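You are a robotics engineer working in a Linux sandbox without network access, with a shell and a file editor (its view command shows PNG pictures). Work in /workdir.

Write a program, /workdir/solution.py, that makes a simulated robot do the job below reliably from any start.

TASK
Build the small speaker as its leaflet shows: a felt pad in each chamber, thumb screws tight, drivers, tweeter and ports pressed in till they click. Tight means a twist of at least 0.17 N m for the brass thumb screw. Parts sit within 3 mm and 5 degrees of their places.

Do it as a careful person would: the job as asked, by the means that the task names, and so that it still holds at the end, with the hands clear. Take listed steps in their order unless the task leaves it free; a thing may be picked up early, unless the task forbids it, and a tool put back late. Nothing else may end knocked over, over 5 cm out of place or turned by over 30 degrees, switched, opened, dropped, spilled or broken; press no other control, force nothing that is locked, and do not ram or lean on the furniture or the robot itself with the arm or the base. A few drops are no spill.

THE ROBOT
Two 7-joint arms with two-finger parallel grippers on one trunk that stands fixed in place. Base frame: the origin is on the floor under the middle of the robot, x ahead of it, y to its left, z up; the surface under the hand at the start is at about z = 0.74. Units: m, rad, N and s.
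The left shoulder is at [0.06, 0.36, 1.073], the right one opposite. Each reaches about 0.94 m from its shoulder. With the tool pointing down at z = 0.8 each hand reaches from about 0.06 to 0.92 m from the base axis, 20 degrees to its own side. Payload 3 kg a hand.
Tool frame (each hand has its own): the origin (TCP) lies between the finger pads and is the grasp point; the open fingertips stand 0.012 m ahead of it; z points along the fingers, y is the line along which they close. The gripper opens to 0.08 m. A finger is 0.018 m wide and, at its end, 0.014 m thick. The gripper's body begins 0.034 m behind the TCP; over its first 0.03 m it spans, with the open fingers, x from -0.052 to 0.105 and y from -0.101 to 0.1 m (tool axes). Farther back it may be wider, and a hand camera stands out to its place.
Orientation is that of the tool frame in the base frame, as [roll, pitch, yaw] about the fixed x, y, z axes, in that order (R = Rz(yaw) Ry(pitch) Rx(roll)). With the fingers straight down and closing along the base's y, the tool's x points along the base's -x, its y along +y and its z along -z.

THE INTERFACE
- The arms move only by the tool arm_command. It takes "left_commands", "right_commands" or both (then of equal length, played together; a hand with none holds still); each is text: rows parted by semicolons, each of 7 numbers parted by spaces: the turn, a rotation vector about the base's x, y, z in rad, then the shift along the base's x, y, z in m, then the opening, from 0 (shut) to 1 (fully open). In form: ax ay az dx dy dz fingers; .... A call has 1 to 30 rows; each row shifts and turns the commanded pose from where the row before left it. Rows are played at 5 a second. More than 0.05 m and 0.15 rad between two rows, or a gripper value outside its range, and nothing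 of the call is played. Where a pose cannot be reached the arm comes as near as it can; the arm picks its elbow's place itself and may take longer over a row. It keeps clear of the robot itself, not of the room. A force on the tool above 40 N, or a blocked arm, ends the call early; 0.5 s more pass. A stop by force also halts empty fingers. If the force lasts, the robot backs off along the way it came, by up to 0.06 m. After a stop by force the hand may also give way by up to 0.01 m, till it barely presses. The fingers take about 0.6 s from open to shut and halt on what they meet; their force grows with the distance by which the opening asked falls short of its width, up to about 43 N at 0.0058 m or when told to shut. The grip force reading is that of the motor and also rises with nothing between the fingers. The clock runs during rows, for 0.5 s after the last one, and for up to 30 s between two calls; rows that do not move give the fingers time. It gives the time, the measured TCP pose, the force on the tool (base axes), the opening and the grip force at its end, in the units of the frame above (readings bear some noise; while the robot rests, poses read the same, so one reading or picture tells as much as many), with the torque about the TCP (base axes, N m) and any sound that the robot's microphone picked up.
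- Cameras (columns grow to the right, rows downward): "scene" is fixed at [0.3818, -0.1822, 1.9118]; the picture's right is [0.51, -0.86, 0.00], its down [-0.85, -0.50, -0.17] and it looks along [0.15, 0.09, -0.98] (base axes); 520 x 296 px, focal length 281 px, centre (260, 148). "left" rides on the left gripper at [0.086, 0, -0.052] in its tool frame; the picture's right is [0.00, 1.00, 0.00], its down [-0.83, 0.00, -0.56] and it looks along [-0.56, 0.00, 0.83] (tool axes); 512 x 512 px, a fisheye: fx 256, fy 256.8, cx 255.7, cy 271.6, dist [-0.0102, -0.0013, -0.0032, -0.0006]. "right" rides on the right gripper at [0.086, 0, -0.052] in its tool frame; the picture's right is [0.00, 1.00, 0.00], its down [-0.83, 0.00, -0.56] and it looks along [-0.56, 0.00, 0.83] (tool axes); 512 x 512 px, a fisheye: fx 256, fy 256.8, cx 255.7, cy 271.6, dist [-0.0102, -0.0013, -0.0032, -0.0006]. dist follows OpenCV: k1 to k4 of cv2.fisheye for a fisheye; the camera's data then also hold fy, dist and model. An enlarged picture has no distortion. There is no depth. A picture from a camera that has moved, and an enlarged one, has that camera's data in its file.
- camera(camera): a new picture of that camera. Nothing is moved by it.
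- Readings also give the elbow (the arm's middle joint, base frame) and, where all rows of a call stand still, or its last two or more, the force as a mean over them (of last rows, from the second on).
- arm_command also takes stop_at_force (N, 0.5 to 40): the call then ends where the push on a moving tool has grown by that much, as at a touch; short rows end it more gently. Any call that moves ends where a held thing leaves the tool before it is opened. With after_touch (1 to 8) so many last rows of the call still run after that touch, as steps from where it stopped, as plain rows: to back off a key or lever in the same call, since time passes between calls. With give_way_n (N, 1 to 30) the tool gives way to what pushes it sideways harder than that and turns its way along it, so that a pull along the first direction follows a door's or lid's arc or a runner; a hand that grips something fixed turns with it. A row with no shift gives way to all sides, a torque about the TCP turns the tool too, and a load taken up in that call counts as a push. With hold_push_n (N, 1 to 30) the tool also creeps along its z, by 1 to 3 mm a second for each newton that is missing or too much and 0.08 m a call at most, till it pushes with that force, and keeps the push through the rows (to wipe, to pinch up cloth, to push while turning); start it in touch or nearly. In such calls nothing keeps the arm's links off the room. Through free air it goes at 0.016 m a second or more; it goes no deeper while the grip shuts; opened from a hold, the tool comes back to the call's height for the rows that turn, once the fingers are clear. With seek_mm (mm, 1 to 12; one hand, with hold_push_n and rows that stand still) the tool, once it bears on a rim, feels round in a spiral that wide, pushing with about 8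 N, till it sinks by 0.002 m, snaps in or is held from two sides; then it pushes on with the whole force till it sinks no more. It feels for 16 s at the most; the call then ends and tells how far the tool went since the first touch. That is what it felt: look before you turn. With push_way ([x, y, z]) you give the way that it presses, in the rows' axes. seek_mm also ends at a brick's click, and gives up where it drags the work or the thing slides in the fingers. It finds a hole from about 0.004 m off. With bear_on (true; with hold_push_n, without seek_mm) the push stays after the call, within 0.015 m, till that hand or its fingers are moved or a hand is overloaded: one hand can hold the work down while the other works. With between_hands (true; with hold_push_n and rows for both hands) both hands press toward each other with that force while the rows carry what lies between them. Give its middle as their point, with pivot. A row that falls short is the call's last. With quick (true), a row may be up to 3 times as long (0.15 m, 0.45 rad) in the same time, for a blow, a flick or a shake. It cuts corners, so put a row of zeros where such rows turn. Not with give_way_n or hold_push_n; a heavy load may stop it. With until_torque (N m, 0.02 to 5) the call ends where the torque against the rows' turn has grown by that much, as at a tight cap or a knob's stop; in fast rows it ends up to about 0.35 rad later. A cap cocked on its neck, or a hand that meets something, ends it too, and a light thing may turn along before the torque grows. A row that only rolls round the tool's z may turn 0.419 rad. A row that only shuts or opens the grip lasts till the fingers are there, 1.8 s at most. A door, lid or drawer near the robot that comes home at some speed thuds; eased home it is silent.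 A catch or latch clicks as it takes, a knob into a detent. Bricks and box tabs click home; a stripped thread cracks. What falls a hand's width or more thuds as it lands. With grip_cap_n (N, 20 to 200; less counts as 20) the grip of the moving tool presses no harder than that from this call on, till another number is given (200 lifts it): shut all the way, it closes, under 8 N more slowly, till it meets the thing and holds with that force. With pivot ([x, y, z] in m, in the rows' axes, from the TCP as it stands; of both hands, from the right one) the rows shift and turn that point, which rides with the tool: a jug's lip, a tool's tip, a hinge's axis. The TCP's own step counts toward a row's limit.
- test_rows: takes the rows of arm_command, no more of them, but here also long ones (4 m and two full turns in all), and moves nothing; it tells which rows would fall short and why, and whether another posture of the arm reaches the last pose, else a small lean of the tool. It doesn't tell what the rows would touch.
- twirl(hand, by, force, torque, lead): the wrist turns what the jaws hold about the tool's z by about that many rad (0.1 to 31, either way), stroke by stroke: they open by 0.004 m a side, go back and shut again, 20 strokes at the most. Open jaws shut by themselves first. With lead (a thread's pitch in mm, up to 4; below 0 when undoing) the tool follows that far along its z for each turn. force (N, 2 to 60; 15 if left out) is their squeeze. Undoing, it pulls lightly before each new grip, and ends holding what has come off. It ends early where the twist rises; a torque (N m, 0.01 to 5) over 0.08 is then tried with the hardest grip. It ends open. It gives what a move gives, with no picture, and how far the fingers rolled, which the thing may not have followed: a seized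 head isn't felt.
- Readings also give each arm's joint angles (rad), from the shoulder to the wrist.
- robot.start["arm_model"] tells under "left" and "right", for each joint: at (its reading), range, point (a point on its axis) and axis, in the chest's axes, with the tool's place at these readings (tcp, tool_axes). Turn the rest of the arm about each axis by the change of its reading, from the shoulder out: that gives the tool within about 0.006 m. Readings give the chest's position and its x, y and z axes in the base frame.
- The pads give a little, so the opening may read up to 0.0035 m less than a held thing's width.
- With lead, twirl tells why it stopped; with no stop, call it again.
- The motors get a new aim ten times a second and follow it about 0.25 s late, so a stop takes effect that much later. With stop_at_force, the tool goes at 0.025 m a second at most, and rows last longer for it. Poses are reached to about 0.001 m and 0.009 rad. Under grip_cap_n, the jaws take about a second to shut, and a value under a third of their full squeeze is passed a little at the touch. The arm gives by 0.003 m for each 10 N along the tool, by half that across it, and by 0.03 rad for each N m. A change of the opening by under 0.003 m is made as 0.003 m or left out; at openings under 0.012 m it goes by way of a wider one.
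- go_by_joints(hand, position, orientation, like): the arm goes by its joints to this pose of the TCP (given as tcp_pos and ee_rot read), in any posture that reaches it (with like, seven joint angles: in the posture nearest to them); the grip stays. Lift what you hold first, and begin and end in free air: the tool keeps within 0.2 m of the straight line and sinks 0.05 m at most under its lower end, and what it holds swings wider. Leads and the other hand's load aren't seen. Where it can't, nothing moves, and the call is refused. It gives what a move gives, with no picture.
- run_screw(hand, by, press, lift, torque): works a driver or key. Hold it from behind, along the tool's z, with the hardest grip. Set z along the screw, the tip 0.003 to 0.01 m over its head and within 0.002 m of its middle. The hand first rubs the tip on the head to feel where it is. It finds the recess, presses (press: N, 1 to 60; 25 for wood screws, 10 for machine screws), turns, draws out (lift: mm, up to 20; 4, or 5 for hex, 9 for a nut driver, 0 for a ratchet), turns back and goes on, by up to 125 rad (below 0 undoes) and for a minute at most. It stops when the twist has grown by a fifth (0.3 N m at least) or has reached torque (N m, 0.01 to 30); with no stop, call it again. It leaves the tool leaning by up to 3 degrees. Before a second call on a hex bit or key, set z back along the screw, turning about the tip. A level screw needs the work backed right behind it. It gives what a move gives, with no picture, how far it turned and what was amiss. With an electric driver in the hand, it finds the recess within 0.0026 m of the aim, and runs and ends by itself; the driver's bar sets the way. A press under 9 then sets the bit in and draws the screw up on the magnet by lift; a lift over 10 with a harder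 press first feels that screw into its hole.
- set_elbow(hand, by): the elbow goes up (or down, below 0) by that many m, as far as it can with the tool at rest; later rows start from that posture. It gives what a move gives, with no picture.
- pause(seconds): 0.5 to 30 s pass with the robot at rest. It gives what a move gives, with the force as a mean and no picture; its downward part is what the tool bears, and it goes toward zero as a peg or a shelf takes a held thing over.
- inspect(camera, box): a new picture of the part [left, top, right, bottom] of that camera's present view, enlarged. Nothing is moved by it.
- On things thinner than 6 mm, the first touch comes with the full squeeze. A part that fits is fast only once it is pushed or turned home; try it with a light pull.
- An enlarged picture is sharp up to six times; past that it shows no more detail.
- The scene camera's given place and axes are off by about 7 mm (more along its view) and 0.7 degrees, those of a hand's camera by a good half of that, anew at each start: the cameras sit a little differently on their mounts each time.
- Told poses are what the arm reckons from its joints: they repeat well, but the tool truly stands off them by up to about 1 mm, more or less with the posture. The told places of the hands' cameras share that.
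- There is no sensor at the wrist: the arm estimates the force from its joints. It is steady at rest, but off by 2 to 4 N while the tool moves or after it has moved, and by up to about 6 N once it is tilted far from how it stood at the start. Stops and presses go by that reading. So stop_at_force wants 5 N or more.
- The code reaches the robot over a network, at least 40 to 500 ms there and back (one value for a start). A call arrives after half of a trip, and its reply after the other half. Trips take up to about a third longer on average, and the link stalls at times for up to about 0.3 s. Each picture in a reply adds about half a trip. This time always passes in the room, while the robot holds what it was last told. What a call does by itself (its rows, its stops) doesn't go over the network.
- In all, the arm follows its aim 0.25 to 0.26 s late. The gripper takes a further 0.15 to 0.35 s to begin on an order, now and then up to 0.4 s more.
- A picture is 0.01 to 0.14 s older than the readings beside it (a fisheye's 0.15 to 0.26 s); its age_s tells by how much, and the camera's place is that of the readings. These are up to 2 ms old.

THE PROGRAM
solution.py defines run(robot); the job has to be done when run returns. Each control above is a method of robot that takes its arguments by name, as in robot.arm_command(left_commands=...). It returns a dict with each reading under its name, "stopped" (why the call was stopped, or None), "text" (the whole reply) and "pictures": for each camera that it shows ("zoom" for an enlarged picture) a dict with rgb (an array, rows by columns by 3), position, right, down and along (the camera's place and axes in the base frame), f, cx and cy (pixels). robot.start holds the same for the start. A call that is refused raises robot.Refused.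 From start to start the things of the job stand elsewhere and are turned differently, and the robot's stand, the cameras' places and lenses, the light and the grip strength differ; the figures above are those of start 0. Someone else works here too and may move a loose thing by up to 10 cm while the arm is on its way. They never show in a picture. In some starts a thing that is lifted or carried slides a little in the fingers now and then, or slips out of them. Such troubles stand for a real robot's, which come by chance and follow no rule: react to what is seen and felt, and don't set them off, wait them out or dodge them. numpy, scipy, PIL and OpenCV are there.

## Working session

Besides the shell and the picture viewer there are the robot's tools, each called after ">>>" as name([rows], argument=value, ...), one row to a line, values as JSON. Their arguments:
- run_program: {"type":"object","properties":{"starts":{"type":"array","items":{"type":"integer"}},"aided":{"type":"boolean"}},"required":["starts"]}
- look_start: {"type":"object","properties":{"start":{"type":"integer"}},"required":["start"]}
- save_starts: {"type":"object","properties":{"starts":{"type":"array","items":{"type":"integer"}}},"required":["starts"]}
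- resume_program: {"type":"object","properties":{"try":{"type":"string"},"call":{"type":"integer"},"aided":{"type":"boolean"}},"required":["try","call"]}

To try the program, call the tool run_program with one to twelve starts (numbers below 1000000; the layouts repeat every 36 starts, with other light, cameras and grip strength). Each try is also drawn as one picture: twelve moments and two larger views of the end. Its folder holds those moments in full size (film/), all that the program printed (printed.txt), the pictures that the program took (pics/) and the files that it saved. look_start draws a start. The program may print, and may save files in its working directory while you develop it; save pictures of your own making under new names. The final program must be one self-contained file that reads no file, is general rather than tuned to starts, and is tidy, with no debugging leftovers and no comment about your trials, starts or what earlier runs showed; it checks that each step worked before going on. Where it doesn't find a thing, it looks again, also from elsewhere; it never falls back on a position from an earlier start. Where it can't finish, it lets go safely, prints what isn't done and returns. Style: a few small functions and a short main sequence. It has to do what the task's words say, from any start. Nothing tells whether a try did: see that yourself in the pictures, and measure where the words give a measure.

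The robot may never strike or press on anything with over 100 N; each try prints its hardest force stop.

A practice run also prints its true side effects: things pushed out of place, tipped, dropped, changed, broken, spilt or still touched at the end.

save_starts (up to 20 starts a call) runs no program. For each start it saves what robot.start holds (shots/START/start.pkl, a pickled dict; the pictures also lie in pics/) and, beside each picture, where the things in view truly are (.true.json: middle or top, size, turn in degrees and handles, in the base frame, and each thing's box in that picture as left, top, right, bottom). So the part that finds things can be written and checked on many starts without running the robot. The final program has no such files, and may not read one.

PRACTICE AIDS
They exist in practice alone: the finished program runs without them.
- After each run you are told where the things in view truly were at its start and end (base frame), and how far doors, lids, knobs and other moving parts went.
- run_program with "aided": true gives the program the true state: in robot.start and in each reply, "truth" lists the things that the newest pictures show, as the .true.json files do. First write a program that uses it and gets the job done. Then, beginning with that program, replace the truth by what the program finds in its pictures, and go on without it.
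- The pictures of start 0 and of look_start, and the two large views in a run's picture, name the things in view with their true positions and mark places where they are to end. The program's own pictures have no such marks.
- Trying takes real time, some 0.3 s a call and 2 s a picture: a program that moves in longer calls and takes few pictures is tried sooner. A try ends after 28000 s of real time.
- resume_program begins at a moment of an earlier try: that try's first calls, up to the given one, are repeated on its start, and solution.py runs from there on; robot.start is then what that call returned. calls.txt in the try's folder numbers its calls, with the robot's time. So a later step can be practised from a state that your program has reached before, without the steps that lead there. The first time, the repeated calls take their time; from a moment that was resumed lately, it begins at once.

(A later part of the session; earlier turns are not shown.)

View /workdir/m.png

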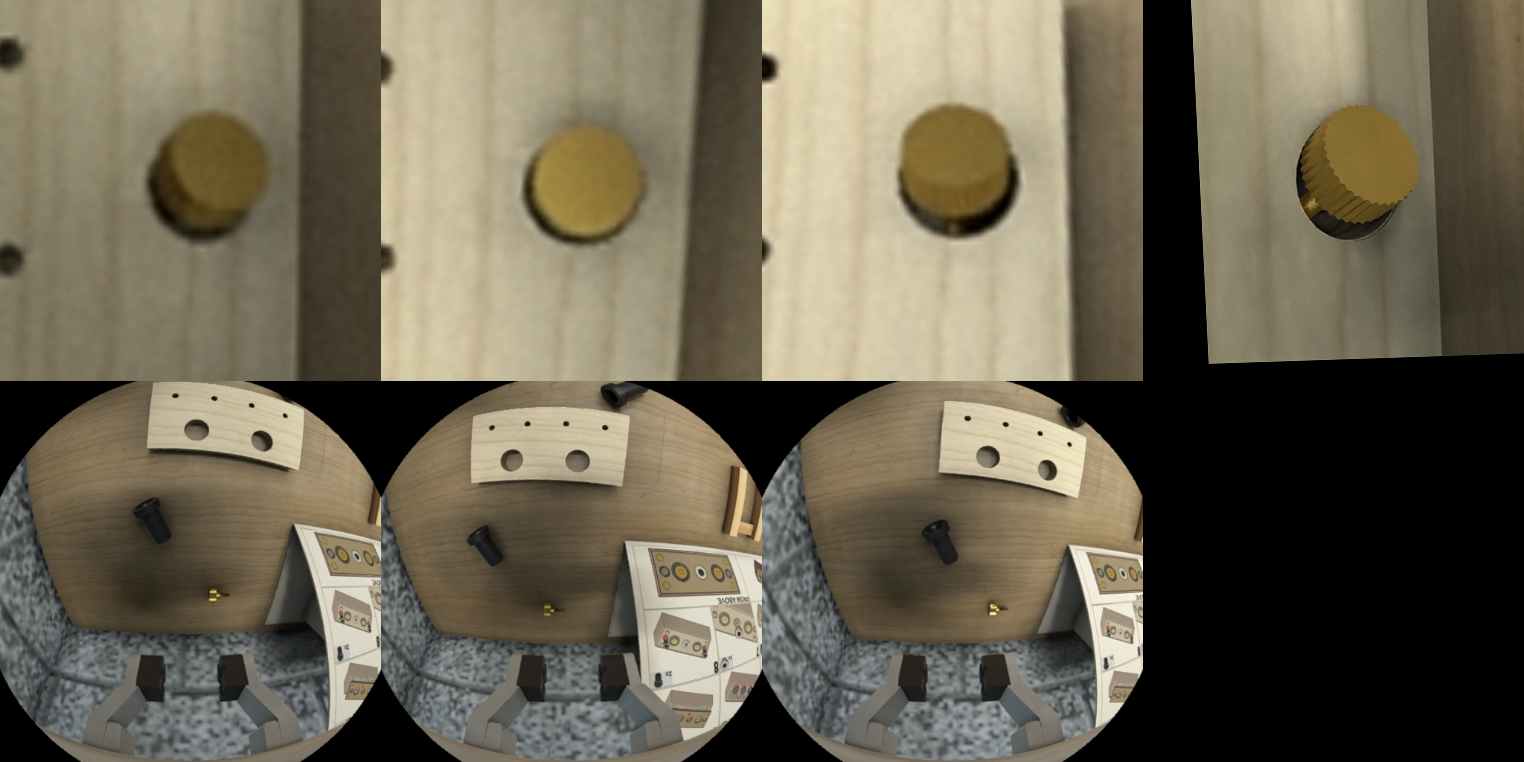

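```bash
cd /workdir; wc -l src/*; cat src/d_kinds.py
```

```text
  138 src/a_geom.py
  100 src/b_view.py
  202 src/c_fit.py
  196 src/d_kinds.py
  238 src/e_arm.py
  142 src/f_bench.py
  144 src/g_move.py
  131 src/h_look.py
  217 src/i_carry.py
  190 src/j_steps.py
  117 src/z_dev.py
   10 src/zz_drag.py
   15 src/zz_felt.py
    3 src/zz_late.py
    5 src/zz_late2.py
    6 src/zz_learn.py
 1854 total
# ---------------------------------------------------------------- kinds of things
# A thing's frame lies in its top, with z up as it sits in the speaker.

# How freely a fit may shift and turn a thing that lies flat, that lies anyhow, and that is in the fingers.
FLAT, FREE, HELD = np.array([[1, 1, 0.02, 0.02, 0.02, 1], [1, 1, 1, 1, 1, 1], [1, 0.3, 1, 0.1, 1, 0.01]])

# G is the tool's pose in the part's frame and jaws the opening before the grip.
# With a final grip the part can be put in its seat.
Grip = namedtuple('Grip', 'G width jaws final cost')


def pinches(T, width, depth, yaws, leans, final=False, play=0.02):
    """Grips on the origin of T, which lies this deep ahead of the TCP."""
    return [Grip(T @ backed(tool(0, yaw, np.radians(lean)), depth), width, min(width + play, 0.08),
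                 final and lean > -25, final * abs(lean) / 115) for lean in leans for yaw in yaws]


class Round:
    """A turned part. Its profile lists (stuff, z, radius, z, radius) for each piece; at tilts it can rest."""

    def __init__(self, name, profile, tilts, head, stem=None, good=0.9):
        self.name, self.profile, self.tilts, self.good, self.turns = name, profile, np.radians(tilts), good, compass(24)
        self.pieces = [(stuff, np.r_[circle(a, ra), circle(b, rb)]) for stuff, a, ra, b, rb in profile]
        self.points = np.vstack([hoop for _, ends in self.pieces for hoop in np.linspace(*np.split(ends, 2), 6)])
        self.length = -self.points[:, 2].min()
        self.holds = [head, stem, (0.005 - self.length, stem[1])] if stem else [head]  # (z, width) of the places to grip it
        self.middle = -UP * self.length / 2
        self.size = np.linalg.norm(self.points - self.middle, axis=1).max()
        self.grips = pinches(frame(UP * head[0]), head[1], 0.006, self.turns, range(-50, 41, 10), True)
        if stem:
            self.grips += pinches(frame(UP * stem[0]), stem[1], 0.004, self.turns, range(150, 301, 15))

    def bodies(self, T):
        return [at(T, self.points)]

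    def fit(self, views, T, free, about=None, ground=0):
        """The best pose near T, and how well it agrees with the views."""
        middle = at(T, self.middle)
        about = frame(middle) if about is None else about
        patches = [Patch(v, middle, self.size * 1.2 + 0.008, ground) for v in views]
        steps = free * (free > 0.25) * np.repeat([0.003, 0.003 / self.size], 3)
        moved = nudged(T, climb(lambda x: sum(p.score(self.pieces, nudged(T, x, about)) for p in patches), steps), about)
        agree, seen, area = np.array([(0, 0, 2)] + [p.tally(self.pieces, moved) for p in patches]).T
        return frame(moved[:3, 3], rot(swing(T[:3, 2], moved[:3, 2])) @ T[:3, :3]), agree.sum() / max(seen.sum(), 0.6 * area.max())

    def outline(self, T, eye):
        """The rims and flanks of the part at T that can be seen from the eye, as an edge model."""
        eye, rims = at(inv(T), eye), np.array([piece[1:] for piece in self.profile]).reshape(-1, 2)
        edges = [ring(0, 0, z, r, 0, n=36) for z, r in rims]
        for _, a, ra, b, rb in self.profile:
            if a - b > 0.003 and abs(graze := (rb + (ra - rb) / (a - b) * (eye[2] - b)) / np.hypot(*eye[:2])) < 1:
                for out in (rot(UP * (heading(eye) + side * np.arccos(graze))) @ X for side in (1, -1)):
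                    edges.append(line(out * ra + UP * a, out * rb + UP * b, step=0.002))
        edges = np.vstack(edges)
        x, y, z = np.linspace(edges[:, :3], edges[:, :3] + 0.07 * unit(eye - edges[:, :3]), 71)[1:].T
        return turned(edges[(np.hypot(x, y) > np.interp(z, *rims[::-1].T, 0, 0) - 0.0002).all(1)], T)

    def in_hand(self, view, T, about, ground):
        """Like fit, for a part that may have slid in the jaws of the tool at about."""
        return slide(view, lambda *where: (edges := self.outline(*where))[edges[:, 2] > ground], T, about)

    def guesses(self, views, plane, half):
        """Likely poses on a level plane, or sunk into a hole in it."""
        points = grid(shifted(plane, UP * self.length * 0.4), half, 0.003)
        likeness, total = 0, 1e-6
        for view in views:
            signs, clear = view.signs(points, blur=15)
            like = np.max([signs.get(stuff, -clear) for stuff, _ in self.pieces], 0).clip(0)
            likeness, total = likeness + like * view.worth(points) ** 2, total + clear * view.worth(points) ** 2
        near, far = (cv2.GaussianBlur(likeness / total, (0, 0), k * self.size / 0.003) for k in (0.4, 1.2))
        for i in peaks(near - far - 0.04, 16, 5):
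            spot = np.r_[points[i][:2], plane[2, 3]]
            for tilt in self.tilts:
                for yaw in compass(8 if np.sin(tilt) > 0.2 else 1):
                    T = level(0, 0, 0, yaw) @ frame(turn=Y * tilt) @ frame(-self.middle)
                    yield shifted(T, spot - UP * at(T, self.points)[:, 2].min())
            if spot[2] > TABLE + 0.02:
                yield frame(spot + UP * 0.014)


class Plate:
    """A thing with straight edges, in a box from low to high. Its faces list the ways that it may lie:
    the turn from upright, the height of its top face over the ground, and that face's edges."""

    def __init__(self, name, low, high, edges, faces=None, grips=(), good=0.55, shade='light', shown=0.6):
        self.name, self.edges, self.grips, self.good, self.shade, self.shown = name, edges, list(grips), good, shade, shown
        self.low, self.high, self.points, self.turns, self.tilts = low, high, block(low, high), compass(2), [0]
        self.holds = []
        self.middle, self.size, self.length = np.add(low, high) / 2, dist(low, high) / 2, -low[2]
        self.faces = faces or [(frame(), self.length, edges)]

    def bodies(self, T):
        return tiles(T, self.low, self.high)

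    def fit(self, views, T, free, about=None, ground=0):
        about = frame(at(T, self.middle)) if about is None else about
        spread = free * np.repeat([0.008, 0.008 / self.size], 3)
        x, share = fit_edges(views, self.edges, lambda x: nudged(T, x, about), spread, 0.005, self.shade, self.shown)
        return nudged(T, x, about), share

    def fit_near(self, views, T, free=FLAT):
        """Like fit, but also from beside T, since one edge is easily taken for the next. A far fit counts for less."""
        fits, steps = [], np.linspace(-0.014, 0.014, 5)
        for shift in sorted(product(steps, steps, [0]), key=np.linalg.norm):
            seen, merit = self.fit(views, T @ frame(shift), free)
            fits.append((seen, merit - 5 * max(dist(seen[:2, 3], T[:2, 3]) - 0.003, 0)))
            if fits[-1][1] > 0.9:
                break
        return max(fits, key=lambda fit: fit[1])

    def in_hand(self, view, T, about, ground):
        moves = [0 * HELD] + [way * size * np.eye(6)[k] for k, size in ((0, 0.006), (2, 0.006), (4, 0.2)) for way in (1, -1)]
        fits = [self.fit([view], nudged(T, move, about), HELD, about) for move in moves]
        return max(((seen, merit - 8 * max(dist(seen[:3, 3], T[:3, 3]) - 0.006, 0) - 0.3 * angle(seen[:3, 2], T[:3, 2]))
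                    for seen, merit in fits), key=lambda fit: fit[1])

    def guesses(self, views, plane, half):
        for lying, height, edges in self.faces:
            yaws = np.arange(0, PI, 0.003 / self.size)
            for T in sweep(views, edges, shifted(plane, UP * height), half, yaws, self.shade):
                yield T @ lying


def brace_edges():
    corners = np.array([[0.0455, 0.038], [0.0515, 0.032]])
    half = np.r_[corners, corners[::-1] * [1, -1]]
    outline = np.insert(np.r_[half, -half], 1, 0, axis=1) - UP * 0.038
    edges = [turned(ring(0, 0, 0.0045, 0.02, 0), frame(-UP * 0.038, X * side * PI / 2)) for side in (1, -1)]
    for a, b in zip(outline, np.roll(outline, -1, 0)):
        out = unit(np.cross(b - a, Y))
        edges += [line(a + side * 0.0045, b + side * 0.0045, face=unit(0.5 * side + out), step=0.006) for side in (Y, -Y)]
        edges += [line(end - Y * 0.003, end + Y * 0.003, face=out, step=0.0014) for end in (a, b)]
    return np.vstack(edges)


def brace_grips():
    """Across its top edge, or from either face through the window."""
    grips = pinches(frame(-UP * 0.006), 0.009, 0, compass(2), range(-20, 31, 10), True)
    for x, side in product((0.036, -0.036), (1, -1)):
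        grips += pinches(frame((x, 0, -0.038), X * side * PI / 2), 0.0315, 0.009, (PI / 2, -PI / 2), (0, 15), play=0.014)
    return grips


SCREW_SEATS = [(x * 0.131, y * 0.041) for x, y in ((1, 1), (1, -1), (-1, -1), (-1, 1))]
HOLES = [(0, 0.0215), (0.074, 0.029), (-0.074, 0.029), (0.1275, 0.016), (-0.1275, 0.016)]  # place, gasket radius

CABINET = Plate('cabinet', (-0.16, -0.07, -0.1), (0.16, 0.07, 0), np.vstack(
    [ring(x, y, -0.012, 0.0028) for x, y in SCREW_SEATS]
    + [oblong(0.1426, 0.0527, -0.012, 1, cut=0.026), oblong(0.1531, 0.0632, 0, 1, wall=-1),
       oblong(0.1531, 0.0632, -0.012, -1, wall=-1)]), good=0.7, shown=0.4,
    faces=[(frame(), 0.1, np.vstack([oblong(0.15, 0.06, 0, 0) + RED, oblong(0.145, 0.055, 0, 0) + RED, oblong(0.162, 0.072, 0, 0) - RED]
                                    + [ring(x, y, 0, 0.005, 0) - RED / 2 for x, y in SCREW_SEATS]))])
BAFFLE = Plate('baffle', (-0.152, -0.062, -0.012), (0.152, 0.062, 0), np.vstack(
    [ring(x, y, 0, 0.003) for x, y in SCREW_SEATS] + [ring(x, 0, 0, r) for x, r in HOLES]
    + [oblong(0.152, 0.062, 0, -1, step=0.007)]), shown=0.3, grips=[
    grip for x in (0.0329, -0.0329)
    for grip in pinches(frame((x, 0, -0.005)), 0.034, 0.006, (PI / 2, -PI / 2), range(-20, 31, 5), True, 0.012)])
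BRACE = Plate('brace', (-0.0515, -0.0045, -0.076), (0.0515, 0.0045, 0), brace_edges(), grips=brace_grips(), faces=[
    (frame(), 0.085, oblong(0.0455, 0.0045, 0, -1, cut=0)),
    (frame((0, -0.038, -0.0045), X * PI / 2), 0.009, np.r_[oblong(0.0515, 0.038, 0, -1), ring(0, 0, 0, 0.02)])])
HOLDER = Plate('holder', (-0.085, -0.0425, -0.025), (0.085, 0.0425, 0), oblong(0.085, 0.0425, 0, -1), good=0.75)
LEAFLET = Plate('leaflet', (-0.21, 0, 0), (0.21, 0.002, 0.002), np.vstack(
    [line(-X * 0.21, X * 0.21, Y, step=0.008)] + [line(s * 0.21, s * 0.21 + [0, -0.05, 0.1], s) for s in (X, -X)]), shade='warmth')

FELT = Round('felt pad', [('grey', 0, 0.027, 0, 0.027), ('black', 0, 0.027, -0.02, 0.027)],
             (0, 90), head=(-0.01, 0.054))
SCREW = Round('thumb screw', [('brass', 0, 0.0105, -0.011, 0.0105), ('brass', -0.011, 0.0065, -0.0148, 0.0065),
                              ('brass', -0.0148, 0.0024, -0.031, 0.0024)],
              (90, 69, 180), head=(-0.005, 0.022), stem=(-0.0265, 0.005), good=0.68)
DRIVER = Round('driver', [('brass', 0.001, 0.019, 0.001, 0.019), ('black', 0, 0.03, -0.01, 0.03),
                          ('black', -0.01, 0.025, -0.029, 0.02), ('black', -0.029, 0.022, -0.043, 0.022)],
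               (0, 76, 180), head=(-0.005, 0.06), stem=(-0.036, 0.044))
TWEETER = Round('tweeter', [('black', 0.0005, 0.0117, 0.0005, 0.0117), ('mirror', 0, 0.0215, 0, 0.0215),
                            ('mirror', -0.001, 0.023, -0.009, 0.023), ('mirror', -0.009, 0.0225, -0.009, 0.0225),
                            ('mirror', -0.009, 0.016, -0.0265, 0.016), ('mirror', -0.0265, 0.0155, -0.0265, 0.0155)],
                (0, 67, 180), head=(-0.005, 0.046), stem=(-0.024, 0.033), good=1.0)
PORT = Round('port', [('black', 0, 0.0152, -0.0006, 0.0165), ('black', -0.0006, 0.0165, -0.0092, 0.0165),
                      ('black', -0.0092, 0.0121, -0.0515, 0.011), ('black', -0.0515, 0.0095, -0.0515, 0.0095)],
             (83, 0, 180), head=(-0.004, 0.034), stem=(-0.033, 0.024))


def distinct(kind, found):
    """Of (merit, pose) pairs that lie at one place only the best; best first."""
    kept = []
    for merit, T in sorted(found, key=lambda pair: -pair[0]):
        if all(dist(at(T, kind.middle), at(other, kind.middle)) > max(0.02, kind.size / 2) for _, other in kept):
            kept.append((merit, T))
    return kept


def find(kind, views, plane, half):
    """All that looks like this kind on a level plane, as (merit, pose), best first."""
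    return distinct(kind, [kind.fit(best_views(views, at(T, kind.middle)), T, FLAT, ground=plane[2, 3])[::-1]
                           for T in kind.guesses(views, plane, half)])
```

```bash
cd /workdir; cat src/f_bench.py src/h_look.py
```

```text
# ---------------------------------------------------------------- the bench

CELL = 0.002
MAP = grid(level(0.65, 0, TABLE), (0.55, 0.74), CELL)


def cells(points):
    return np.clip(((points[..., :2] - MAP[0, 0, :2]) / CELL).round(), 0, np.array(MAP.shape[1::-1]) - 1).astype(np.int32)


def under(relief, points):
    return relief[tuple(np.moveaxis(cells(points), -1, 0)[::-1])]


def lift(relief, points):
    """By how much the points would have to rise to clear the relief."""
    return (under(relief, points) - points[..., 2]).max(-1)


def widened(relief, margin):
    return cv2.dilate(relief, np.ones((2 * round(margin / CELL) + 1,) * 2))


def easel(T):
    """The boxes that enclose a leaflet which leans back from its foot at T."""
    depths = np.r_[0:0.02:0.004, 0.02:0.06:0.01, 0.06:0.13:0.02, 0.2]
    return [box for a, b in zip(depths, depths[1:]) for box in tiles(T, (-0.212, -b, 0), (0.212, -a, min(2.05 * b, 0.28)))]


class Bench:
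    """What is known about the table and the things on it."""

    def __init__(self, arms):
        self.arms, self.views = arms, []
        self.cabinet, self.closed = None, False  # closed tells that the baffle is on
        self.low, self.high = np.array([0.25, -0.55]), np.array([1.0, 0.5])  # the part of the table in use
        self.clutter, self.foreign = np.zeros((2,) + MAP.shape[:2], bool)  # foreign marks the things of the next kit
        self.blocks = []  # (top frame, half size) of low blocks that things may lie on
        self.tall = []  # boxes round the leaflets
        self.leads = {}  # for each kind, poses where loose parts were seen
        self.fitted = []  # (kind, seat)
        self.in_vain = []  # (name, place) where a hand did not get the part that seemed to lie there

    def other(self, arm):
        return self.arms[arm is self.arms[0]]

    def bodies(self):
        """All known things as convex clouds; small loose parts count as clutter."""
        bodies = list(self.tall)
        for T, (x, y) in self.blocks:
            bodies += tiles(T, (-x, -y, TABLE - T[2, 3]), (x, y, 0))
        for kind in (BRACE, BAFFLE):
            for T in self.leads.get(kind, []):
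                bodies += kind.bodies(T)
        return bodies + self.speaker()

    def speaker(self):
        if self.cabinet is None:
            return []
        bodies = tiles(self.cabinet, CABINET.low, (0.16, 0.07, 0 if self.closed else FLOOR - RIM))
        for side in (1, -1):
            bodies += tiles(self.cabinet, (-0.16, 0.0613 * side - 0.0087, -0.1), (0.16, 0.0613 * side + 0.0087, 0))
            bodies += tiles(self.cabinet, (0.1513 * side - 0.0087, -0.07, -0.1), (0.1513 * side + 0.0087, 0.07, 0))
        return bodies + self.parts()

    def parts(self):
        """The fitted parts that are in sight."""
        return [at(self.cabinet @ seat, kind.points).clip([-9, -9, RIM if self.closed else FLOOR], 9)
                for kind, seat in self.fitted if (seat[2, 3] > 0) == self.closed and kind is not BAFFLE]

    def relief(self, margin):
        """The height of all that stands on the table, widened by the margin."""
        relief = np.full(self.clutter.shape, TABLE, np.float32)
        for body in sorted(self.bodies(), key=lambda body: body[:, 2].max()):
            cv2.fillConvexPoly(relief, cv2.convexHull(cells(body)), body[:, 2].max())
        relief[self.clutter & (relief < TABLE + 0.001)] = TABLE + 0.04
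        relief[MAP[..., 1] < self.low[1]] = 2
        return widened(relief, margin)

    def masked(self, views, ground=TABLE, height=0.0):
        """The views without the leaflets, the fitted parts and all else that stands higher than this over the ground."""
        bodies = [body.clip([-9, -9, ground], 9) for body in self.bodies() if body[:, 2].max() > ground + height + 0.004]
        return [view.without(*bodies, *self.tall, *self.parts()) for view in views]

    def see_clutter(self, views):
        """Marks what does not look like bare table in any view that shows it."""
        seen, bare = np.zeros((2,) + self.clutter.shape, bool)
        for view in self.masked(views):
            signs, clear = view.signs(MAP + UP * 0.008, blur=30)
            shown = (clear > 0) & (unit(view.eye - MAP)[..., 2] > 0.6)
            seen, bare = seen | shown, bare | shown & (np.max(list(signs.values()), 0) < 0)
        odd = cv2.morphologyEx((seen & ~bare).astype(np.uint8), cv2.MORPH_OPEN, np.ones((3, 3)))
        self.clutter = np.where(seen, odd > 0, self.clutter)

    def see_edges(self):
        """Finds the table's near edge, and its right edge, where a wall stands."""
        x, y = MAP[0, :, 0], MAP[:, 0, 1]
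        off_x = self.clutter[(y > -0.45) & (y < 0.4)].mean(0) > 0.6
        off_y = self.clutter[:, (x > 0.4) & (x < 0.85)].mean(1) > 0.6
        self.low = np.array([x[off_x & (x < 0.4)].max(initial=0.2), y[off_y & (y < -0.45)].max(initial=-0.66)])

    def grounds(self, spot, reach):
        """The level places within reach of the spot that a part may lie on, as (frame, half size)."""
        low, high = np.maximum(spot[:2] - reach, self.low + 0.01), np.minimum(spot[:2] + reach, self.high)
        tops = self.blocks + [(T, BAFFLE.high[:2]) for T in self.leads.get(BAFFLE, [])]
        if self.cabinet is not None:
            tops += [(shifted(self.cabinet, UP * z), CABINET.high[:2]) for z in ((0,) if self.closed else (0, -0.015))]
        table = [(level(*(low + high) / 2, TABLE), (high - low) / 2)] if (high - low > 0.02).all() else []
        return table + [(T, half) for T, half in tops if (np.abs(at(inv(T), spot)[:2]) < np.add(half, reach)).all()]

    def search(self, kind, views, spot, reach):
        """The loose parts of this kind near the spot, as (merit, pose), best first."""
        found = []
        for plane, half in self.grounds(spot, reach):
            ground = plane[2, 3]
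            shown = self.masked(views, ground, 0.4 * kind.length)
            for merit, T in find(kind, shown, plane, half)[:6]:
                near = best_views(shown, at(T, kind.middle))
                askew, better = kind.fit(near, T, FREE, ground=ground)
                merit, T = (better - 0.12, askew) if better > merit + 0.12 else (merit, T)
                T, sharp = trace(near, kind.outline, T) if isinstance(kind, Round) else (T, 0)
                found.append((merit + sharp / 2 - self.doubt(kind, T, spot, ground if ground < RIM - 0.02 else TABLE), T))
        return distinct(kind, found)

    def failures(self, kind, T):
        return sum(name == kind.name and dist(at(T, kind.middle), place) < 0.015 for name, place in self.in_vain)

    def doubt(self, kind, T, expected, floor):
        """How much speaks against a loose part lying at T. The empty holes in the baffle look much like parts."""
        point, sunk = at(T, kind.middle), max(floor - 0.004 - at(T, kind.points)[:, 2].min(), 0)
        outside = (point[:2] < self.low + 0.008).any() or (point[:2] > self.high).any() or under(self.foreign, point)
        on_top = (point[2] > RIM - 0.02) * (0.1 if kind in (SCREW, BRACE, BAFFLE) else 0.2)
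        return 0.15 * self.failures(kind, T) + on_top - 0.06 * (dist(point, expected) < 0.012) + 30 * sunk + outside

    def free_spots(self):
        """Places on the table with room for a hand all round, that both arms reach."""
        room = cv2.distanceTransform((self.relief(0) < TABLE + 0.001).astype(np.uint8), cv2.DIST_L2, 3) * CELL
        spots = grid(level(0.54, 0, TABLE), (0.12, 0.32), 0.02).reshape(-1, 3)
        merit = np.minimum(under(room, spots), 0.12) - lift(self.relief(0.1), spots[:, None]) - 0.1 * np.abs(spots[:, 1])
        return spots[np.argsort(-merit)]


# ---------------------------------------------------------------- finding things

def look_from(bench, eye, yaw=PI, arms=None):
    """A view from as near the given place as a hand camera gets."""
    steps = (0, 0.04, -0.04, 0.08, -0.08, 0.12, -0.12, 0.17, -0.17, 0.22, -0.22, 0.28, -0.28, -0.35)
    poses = [tool(eye + (x, y, z - 0.052), yaw) @ frame(-X * 0.086) for x, y, z in product(steps, steps, (0, 0.05))]
    costs = [30 * dist(at(T, (0.086, 0, -0.052)), eye) for T in poses]
    arm, _, T = cheapest([(arm, options(bench, arm, poses, [arm.shape()] * len(poses), costs, margin=0.03))
                          for arm in arms or bench.arms], 'a place to look from')
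    travel(bench, arm, T)
    return arm, arm.look()


def look_round(bench, spot):
    """Three views of the spot from different sides."""
    eye = np.r_[spot[:2], max(spot[2] + 0.2, 0.99)]
    arm, first = look_from(bench, eye - (0.1, 0, 0))
    return [first] + [look_from(bench, eye + (0.01, y, 0), arms=[arm])[1] for y in (0.07, -0.07)]


def survey(bench):
    """Views of the whole table; each survey takes them from other places."""
    shift = np.random.default_rng(len(bench.views)).uniform(-0.04, 0.04, 3) * bool(bench.views)
    views = []
    for arm, (a, b) in zip(bench.arms, ((0.36, 0.1), (-0.36, -0.1))):
        for x, y in ((0.34, a), (0.64, a), (0.64, b), (0.34, b)):
            views.append(look_from(bench, shift + (x, y, 1.1), arms=[arm])[1])
        points = grid(level(0.55, 0, TABLE), (0.2, 0.42), 0.01)
        arm.camera.wood = np.median(np.vstack([v.sample(v.tint, points)[v.sample(v.clear, points) > 0.99] for v in views[-4:]]), 0)
    bench.views = bench.views[-8:] + views
    return views


def calibrate(bench, arm):
    """Finds the cabinet and, from three sides of it, how the camera sits on its mount."""
    middle, outward = bench.cabinet[:3, 3], heading(bench.cabinet[:3, 3] - arm.chain.points[0])
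    views = [look_from(bench, at(tool(middle + UP * 0.13, outward + yaw), (0.07, 0, -0.052)), outward + yaw, [arm])[1]
             for yaw in (3.6, 1.8, 0.1)]
    guess = next(CABINET.guesses(views, level(*middle[:2], TABLE), 0.14), bench.cabinet)
    fits = [CABINET.fit_near([view], guess, FLAT + np.eye(6)[2]) for view in views]
    rough = np.linalg.lstsq(np.vstack([np.c_[X, Y, -view.T[:3, :3]] for view in views]),
                            np.concatenate([T[:3, 3] - UP * RIM for T, _ in fits]), rcond=None)[0]
    yaw, shift = heading(max(fits, key=lambda fit: fit[1])[0][:3, 0]), arm.camera.mount[:3] + rough[2:]

    def place(x):
        arm.camera.mount = x[3:] + [*shift, 0, 0, 0]
        for view in views:
            view.settle()
        return level(*rough[:2] + x[:2], RIM, yaw + x[2])

    x, share = fit_edges(views, CABINET.edges, place, [0.02, 0.02, 0.05, 0.004, 0.004, 0.008, 0.004, 0.004, 0.004], 0.005)
    bench.cabinet = place(x)
    if share < 0.85:
        raise Mishap('the cabinet was not made out')


def align_arms(bench):
    """Calibrates both cameras, and makes the left arm's readings agree with the right's on where the cabinet is."""
    left, right = bench.arms
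    calibrate(bench, right)
    first = bench.cabinet
    calibrate(bench, left)
    if np.linalg.norm(gap := first[:3, 3] - bench.cabinet[:3, 3]) < 0.005:  # or else someone has moved it
        bench.cabinet, left.camera.offset = first, left.camera.offset + gap
        left.play(STILL)


def best_found(kind, found, n=1):
    if len(found) < n or found[n - 1][0] < 0.45:
        raise Mishap(f'the {kind.name} was not found')
    return [T for _, T in found[:n]]


def learn_bench(bench):
    """Looks the table over and finds the big things on it."""
    bench.cabinet, bench.blocks, bench.tall, bench.leads = None, [], [], {}
    views, table, half = survey(bench), level(0.63, 0, TABLE), (0.38, 0.5)
    bench.cabinet = next(CABINET.guesses(views, table, half))
    align_arms(bench)
    for view in views:
        view.settle()
    for y in (0, 0.7):  # this kit's leaflet and its neighbour's
        leaflet, = best_found(LEAFLET, find(LEAFLET, bench.masked(views), level(0.86, y, TABLE), (0.12, 0.25)))
        bench.tall += easel(level(*leaflet[:2, 3], TABLE, heading(leaflet[:3, 0])))
    bench.high[1] = leaflet[1, 3] - 0.17
    baffle, = best_found(BAFFLE, find(BAFFLE, bench.masked(views), shifted(table, UP * 0.022), half))
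    bench.leads[BAFFLE] = [baffle]
    bench.blocks.append((shifted(baffle, -UP * 0.012), (0.048, 0.055)))
    a, b = best_found(BRACE, [(merit, T) for merit, T in find(BRACE, bench.masked(views), table, half) if T[2, 2] > 0.9], 2)
    bench.leads[BRACE] = [a, b]
    bench.blocks.append((level(*(a[:2, 3] + b[:2, 3]) / 2, TABLE + 0.027, heading(a[:3, 0])), (0.065, 0.05)))
    bench.blocks += [(T, HOLDER.high[:2]) for merit, T in find(HOLDER, bench.masked(views), table, half)[:1] if merit > HOLDER.good]
    bench.see_clutter(views)
    bench.see_edges()
    bench.foreign = widened(1.0 * (bench.clutter & (MAP[..., 1] > leaflet[1, 3] - 0.31)), 0.006) > 0


def locate(bench, kind):
    """The pose of a loose part of this kind: where one was last seen, or else anywhere on the table."""
    for leniency in (1, 0.85, 0.7, 0.55):
        if not bench.leads.get(kind):
            views = survey(bench) if kind in bench.leads else bench.views[-8:]
            found = bench.search(kind, views, np.array([0.6, 0, TABLE]), 0.7)
            bench.leads[kind] = [T for merit, T in found[:5] if merit > 0.5 * leniency * kind.good]
        while bench.leads[kind]:
            spot = at(bench.leads[kind].pop(0), kind.middle)
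            views = look_round(bench, spot)
            for merit, T in bench.search(kind, views, spot, 0.13):
                middle = at(T, kind.middle)
                if merit > leniency * kind.good and all(dist(middle, at(known, kind.middle)) > 0.015 for known in bench.leads[kind]):
                    bench.see_clutter([view.without(at(T, 1.25 * (kind.points - kind.middle) + kind.middle)) for view in views])
                    bench.clutter[np.linalg.norm(MAP[..., :2] - middle[:2], axis=2) < min(kind.size, 0.04) + 0.006] = False
                    return T
    raise Missing(f'no loose {kind.name} was found')


def sight(bench, arm, closed):
    """Finds the speaker afresh from where the hand is. If it cannot, it looks from higher up and returns False."""
    kind, old = BAFFLE if closed else CABINET, level(*bench.cabinet[:2, 3], RIM, heading(bench.cabinet[:3, 0]))
    T, merit = kind.fit_near([arm.look().without(*bench.parts())], old)
    if merit > kind.good:
        bench.cabinet = T
        return True
    views = [look_from(bench, old[:3, 3] + UP * 0.24, heading(arm.T[:3, 0]), [arm])[1]]
    guesses = [old, *kind.guesses(views, level(*old[:2, 3], RIM - kind.length), 0.14)]
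    T, merit = max((kind.fit(views, guess, FLAT) for guess in guesses), key=lambda fit: fit[1])
    if merit > 0.55:
        bench.cabinet = T @ level(0, 0, 0, PI * (T[:3, 0] @ old[:3, 0] < 0))
    return False
```

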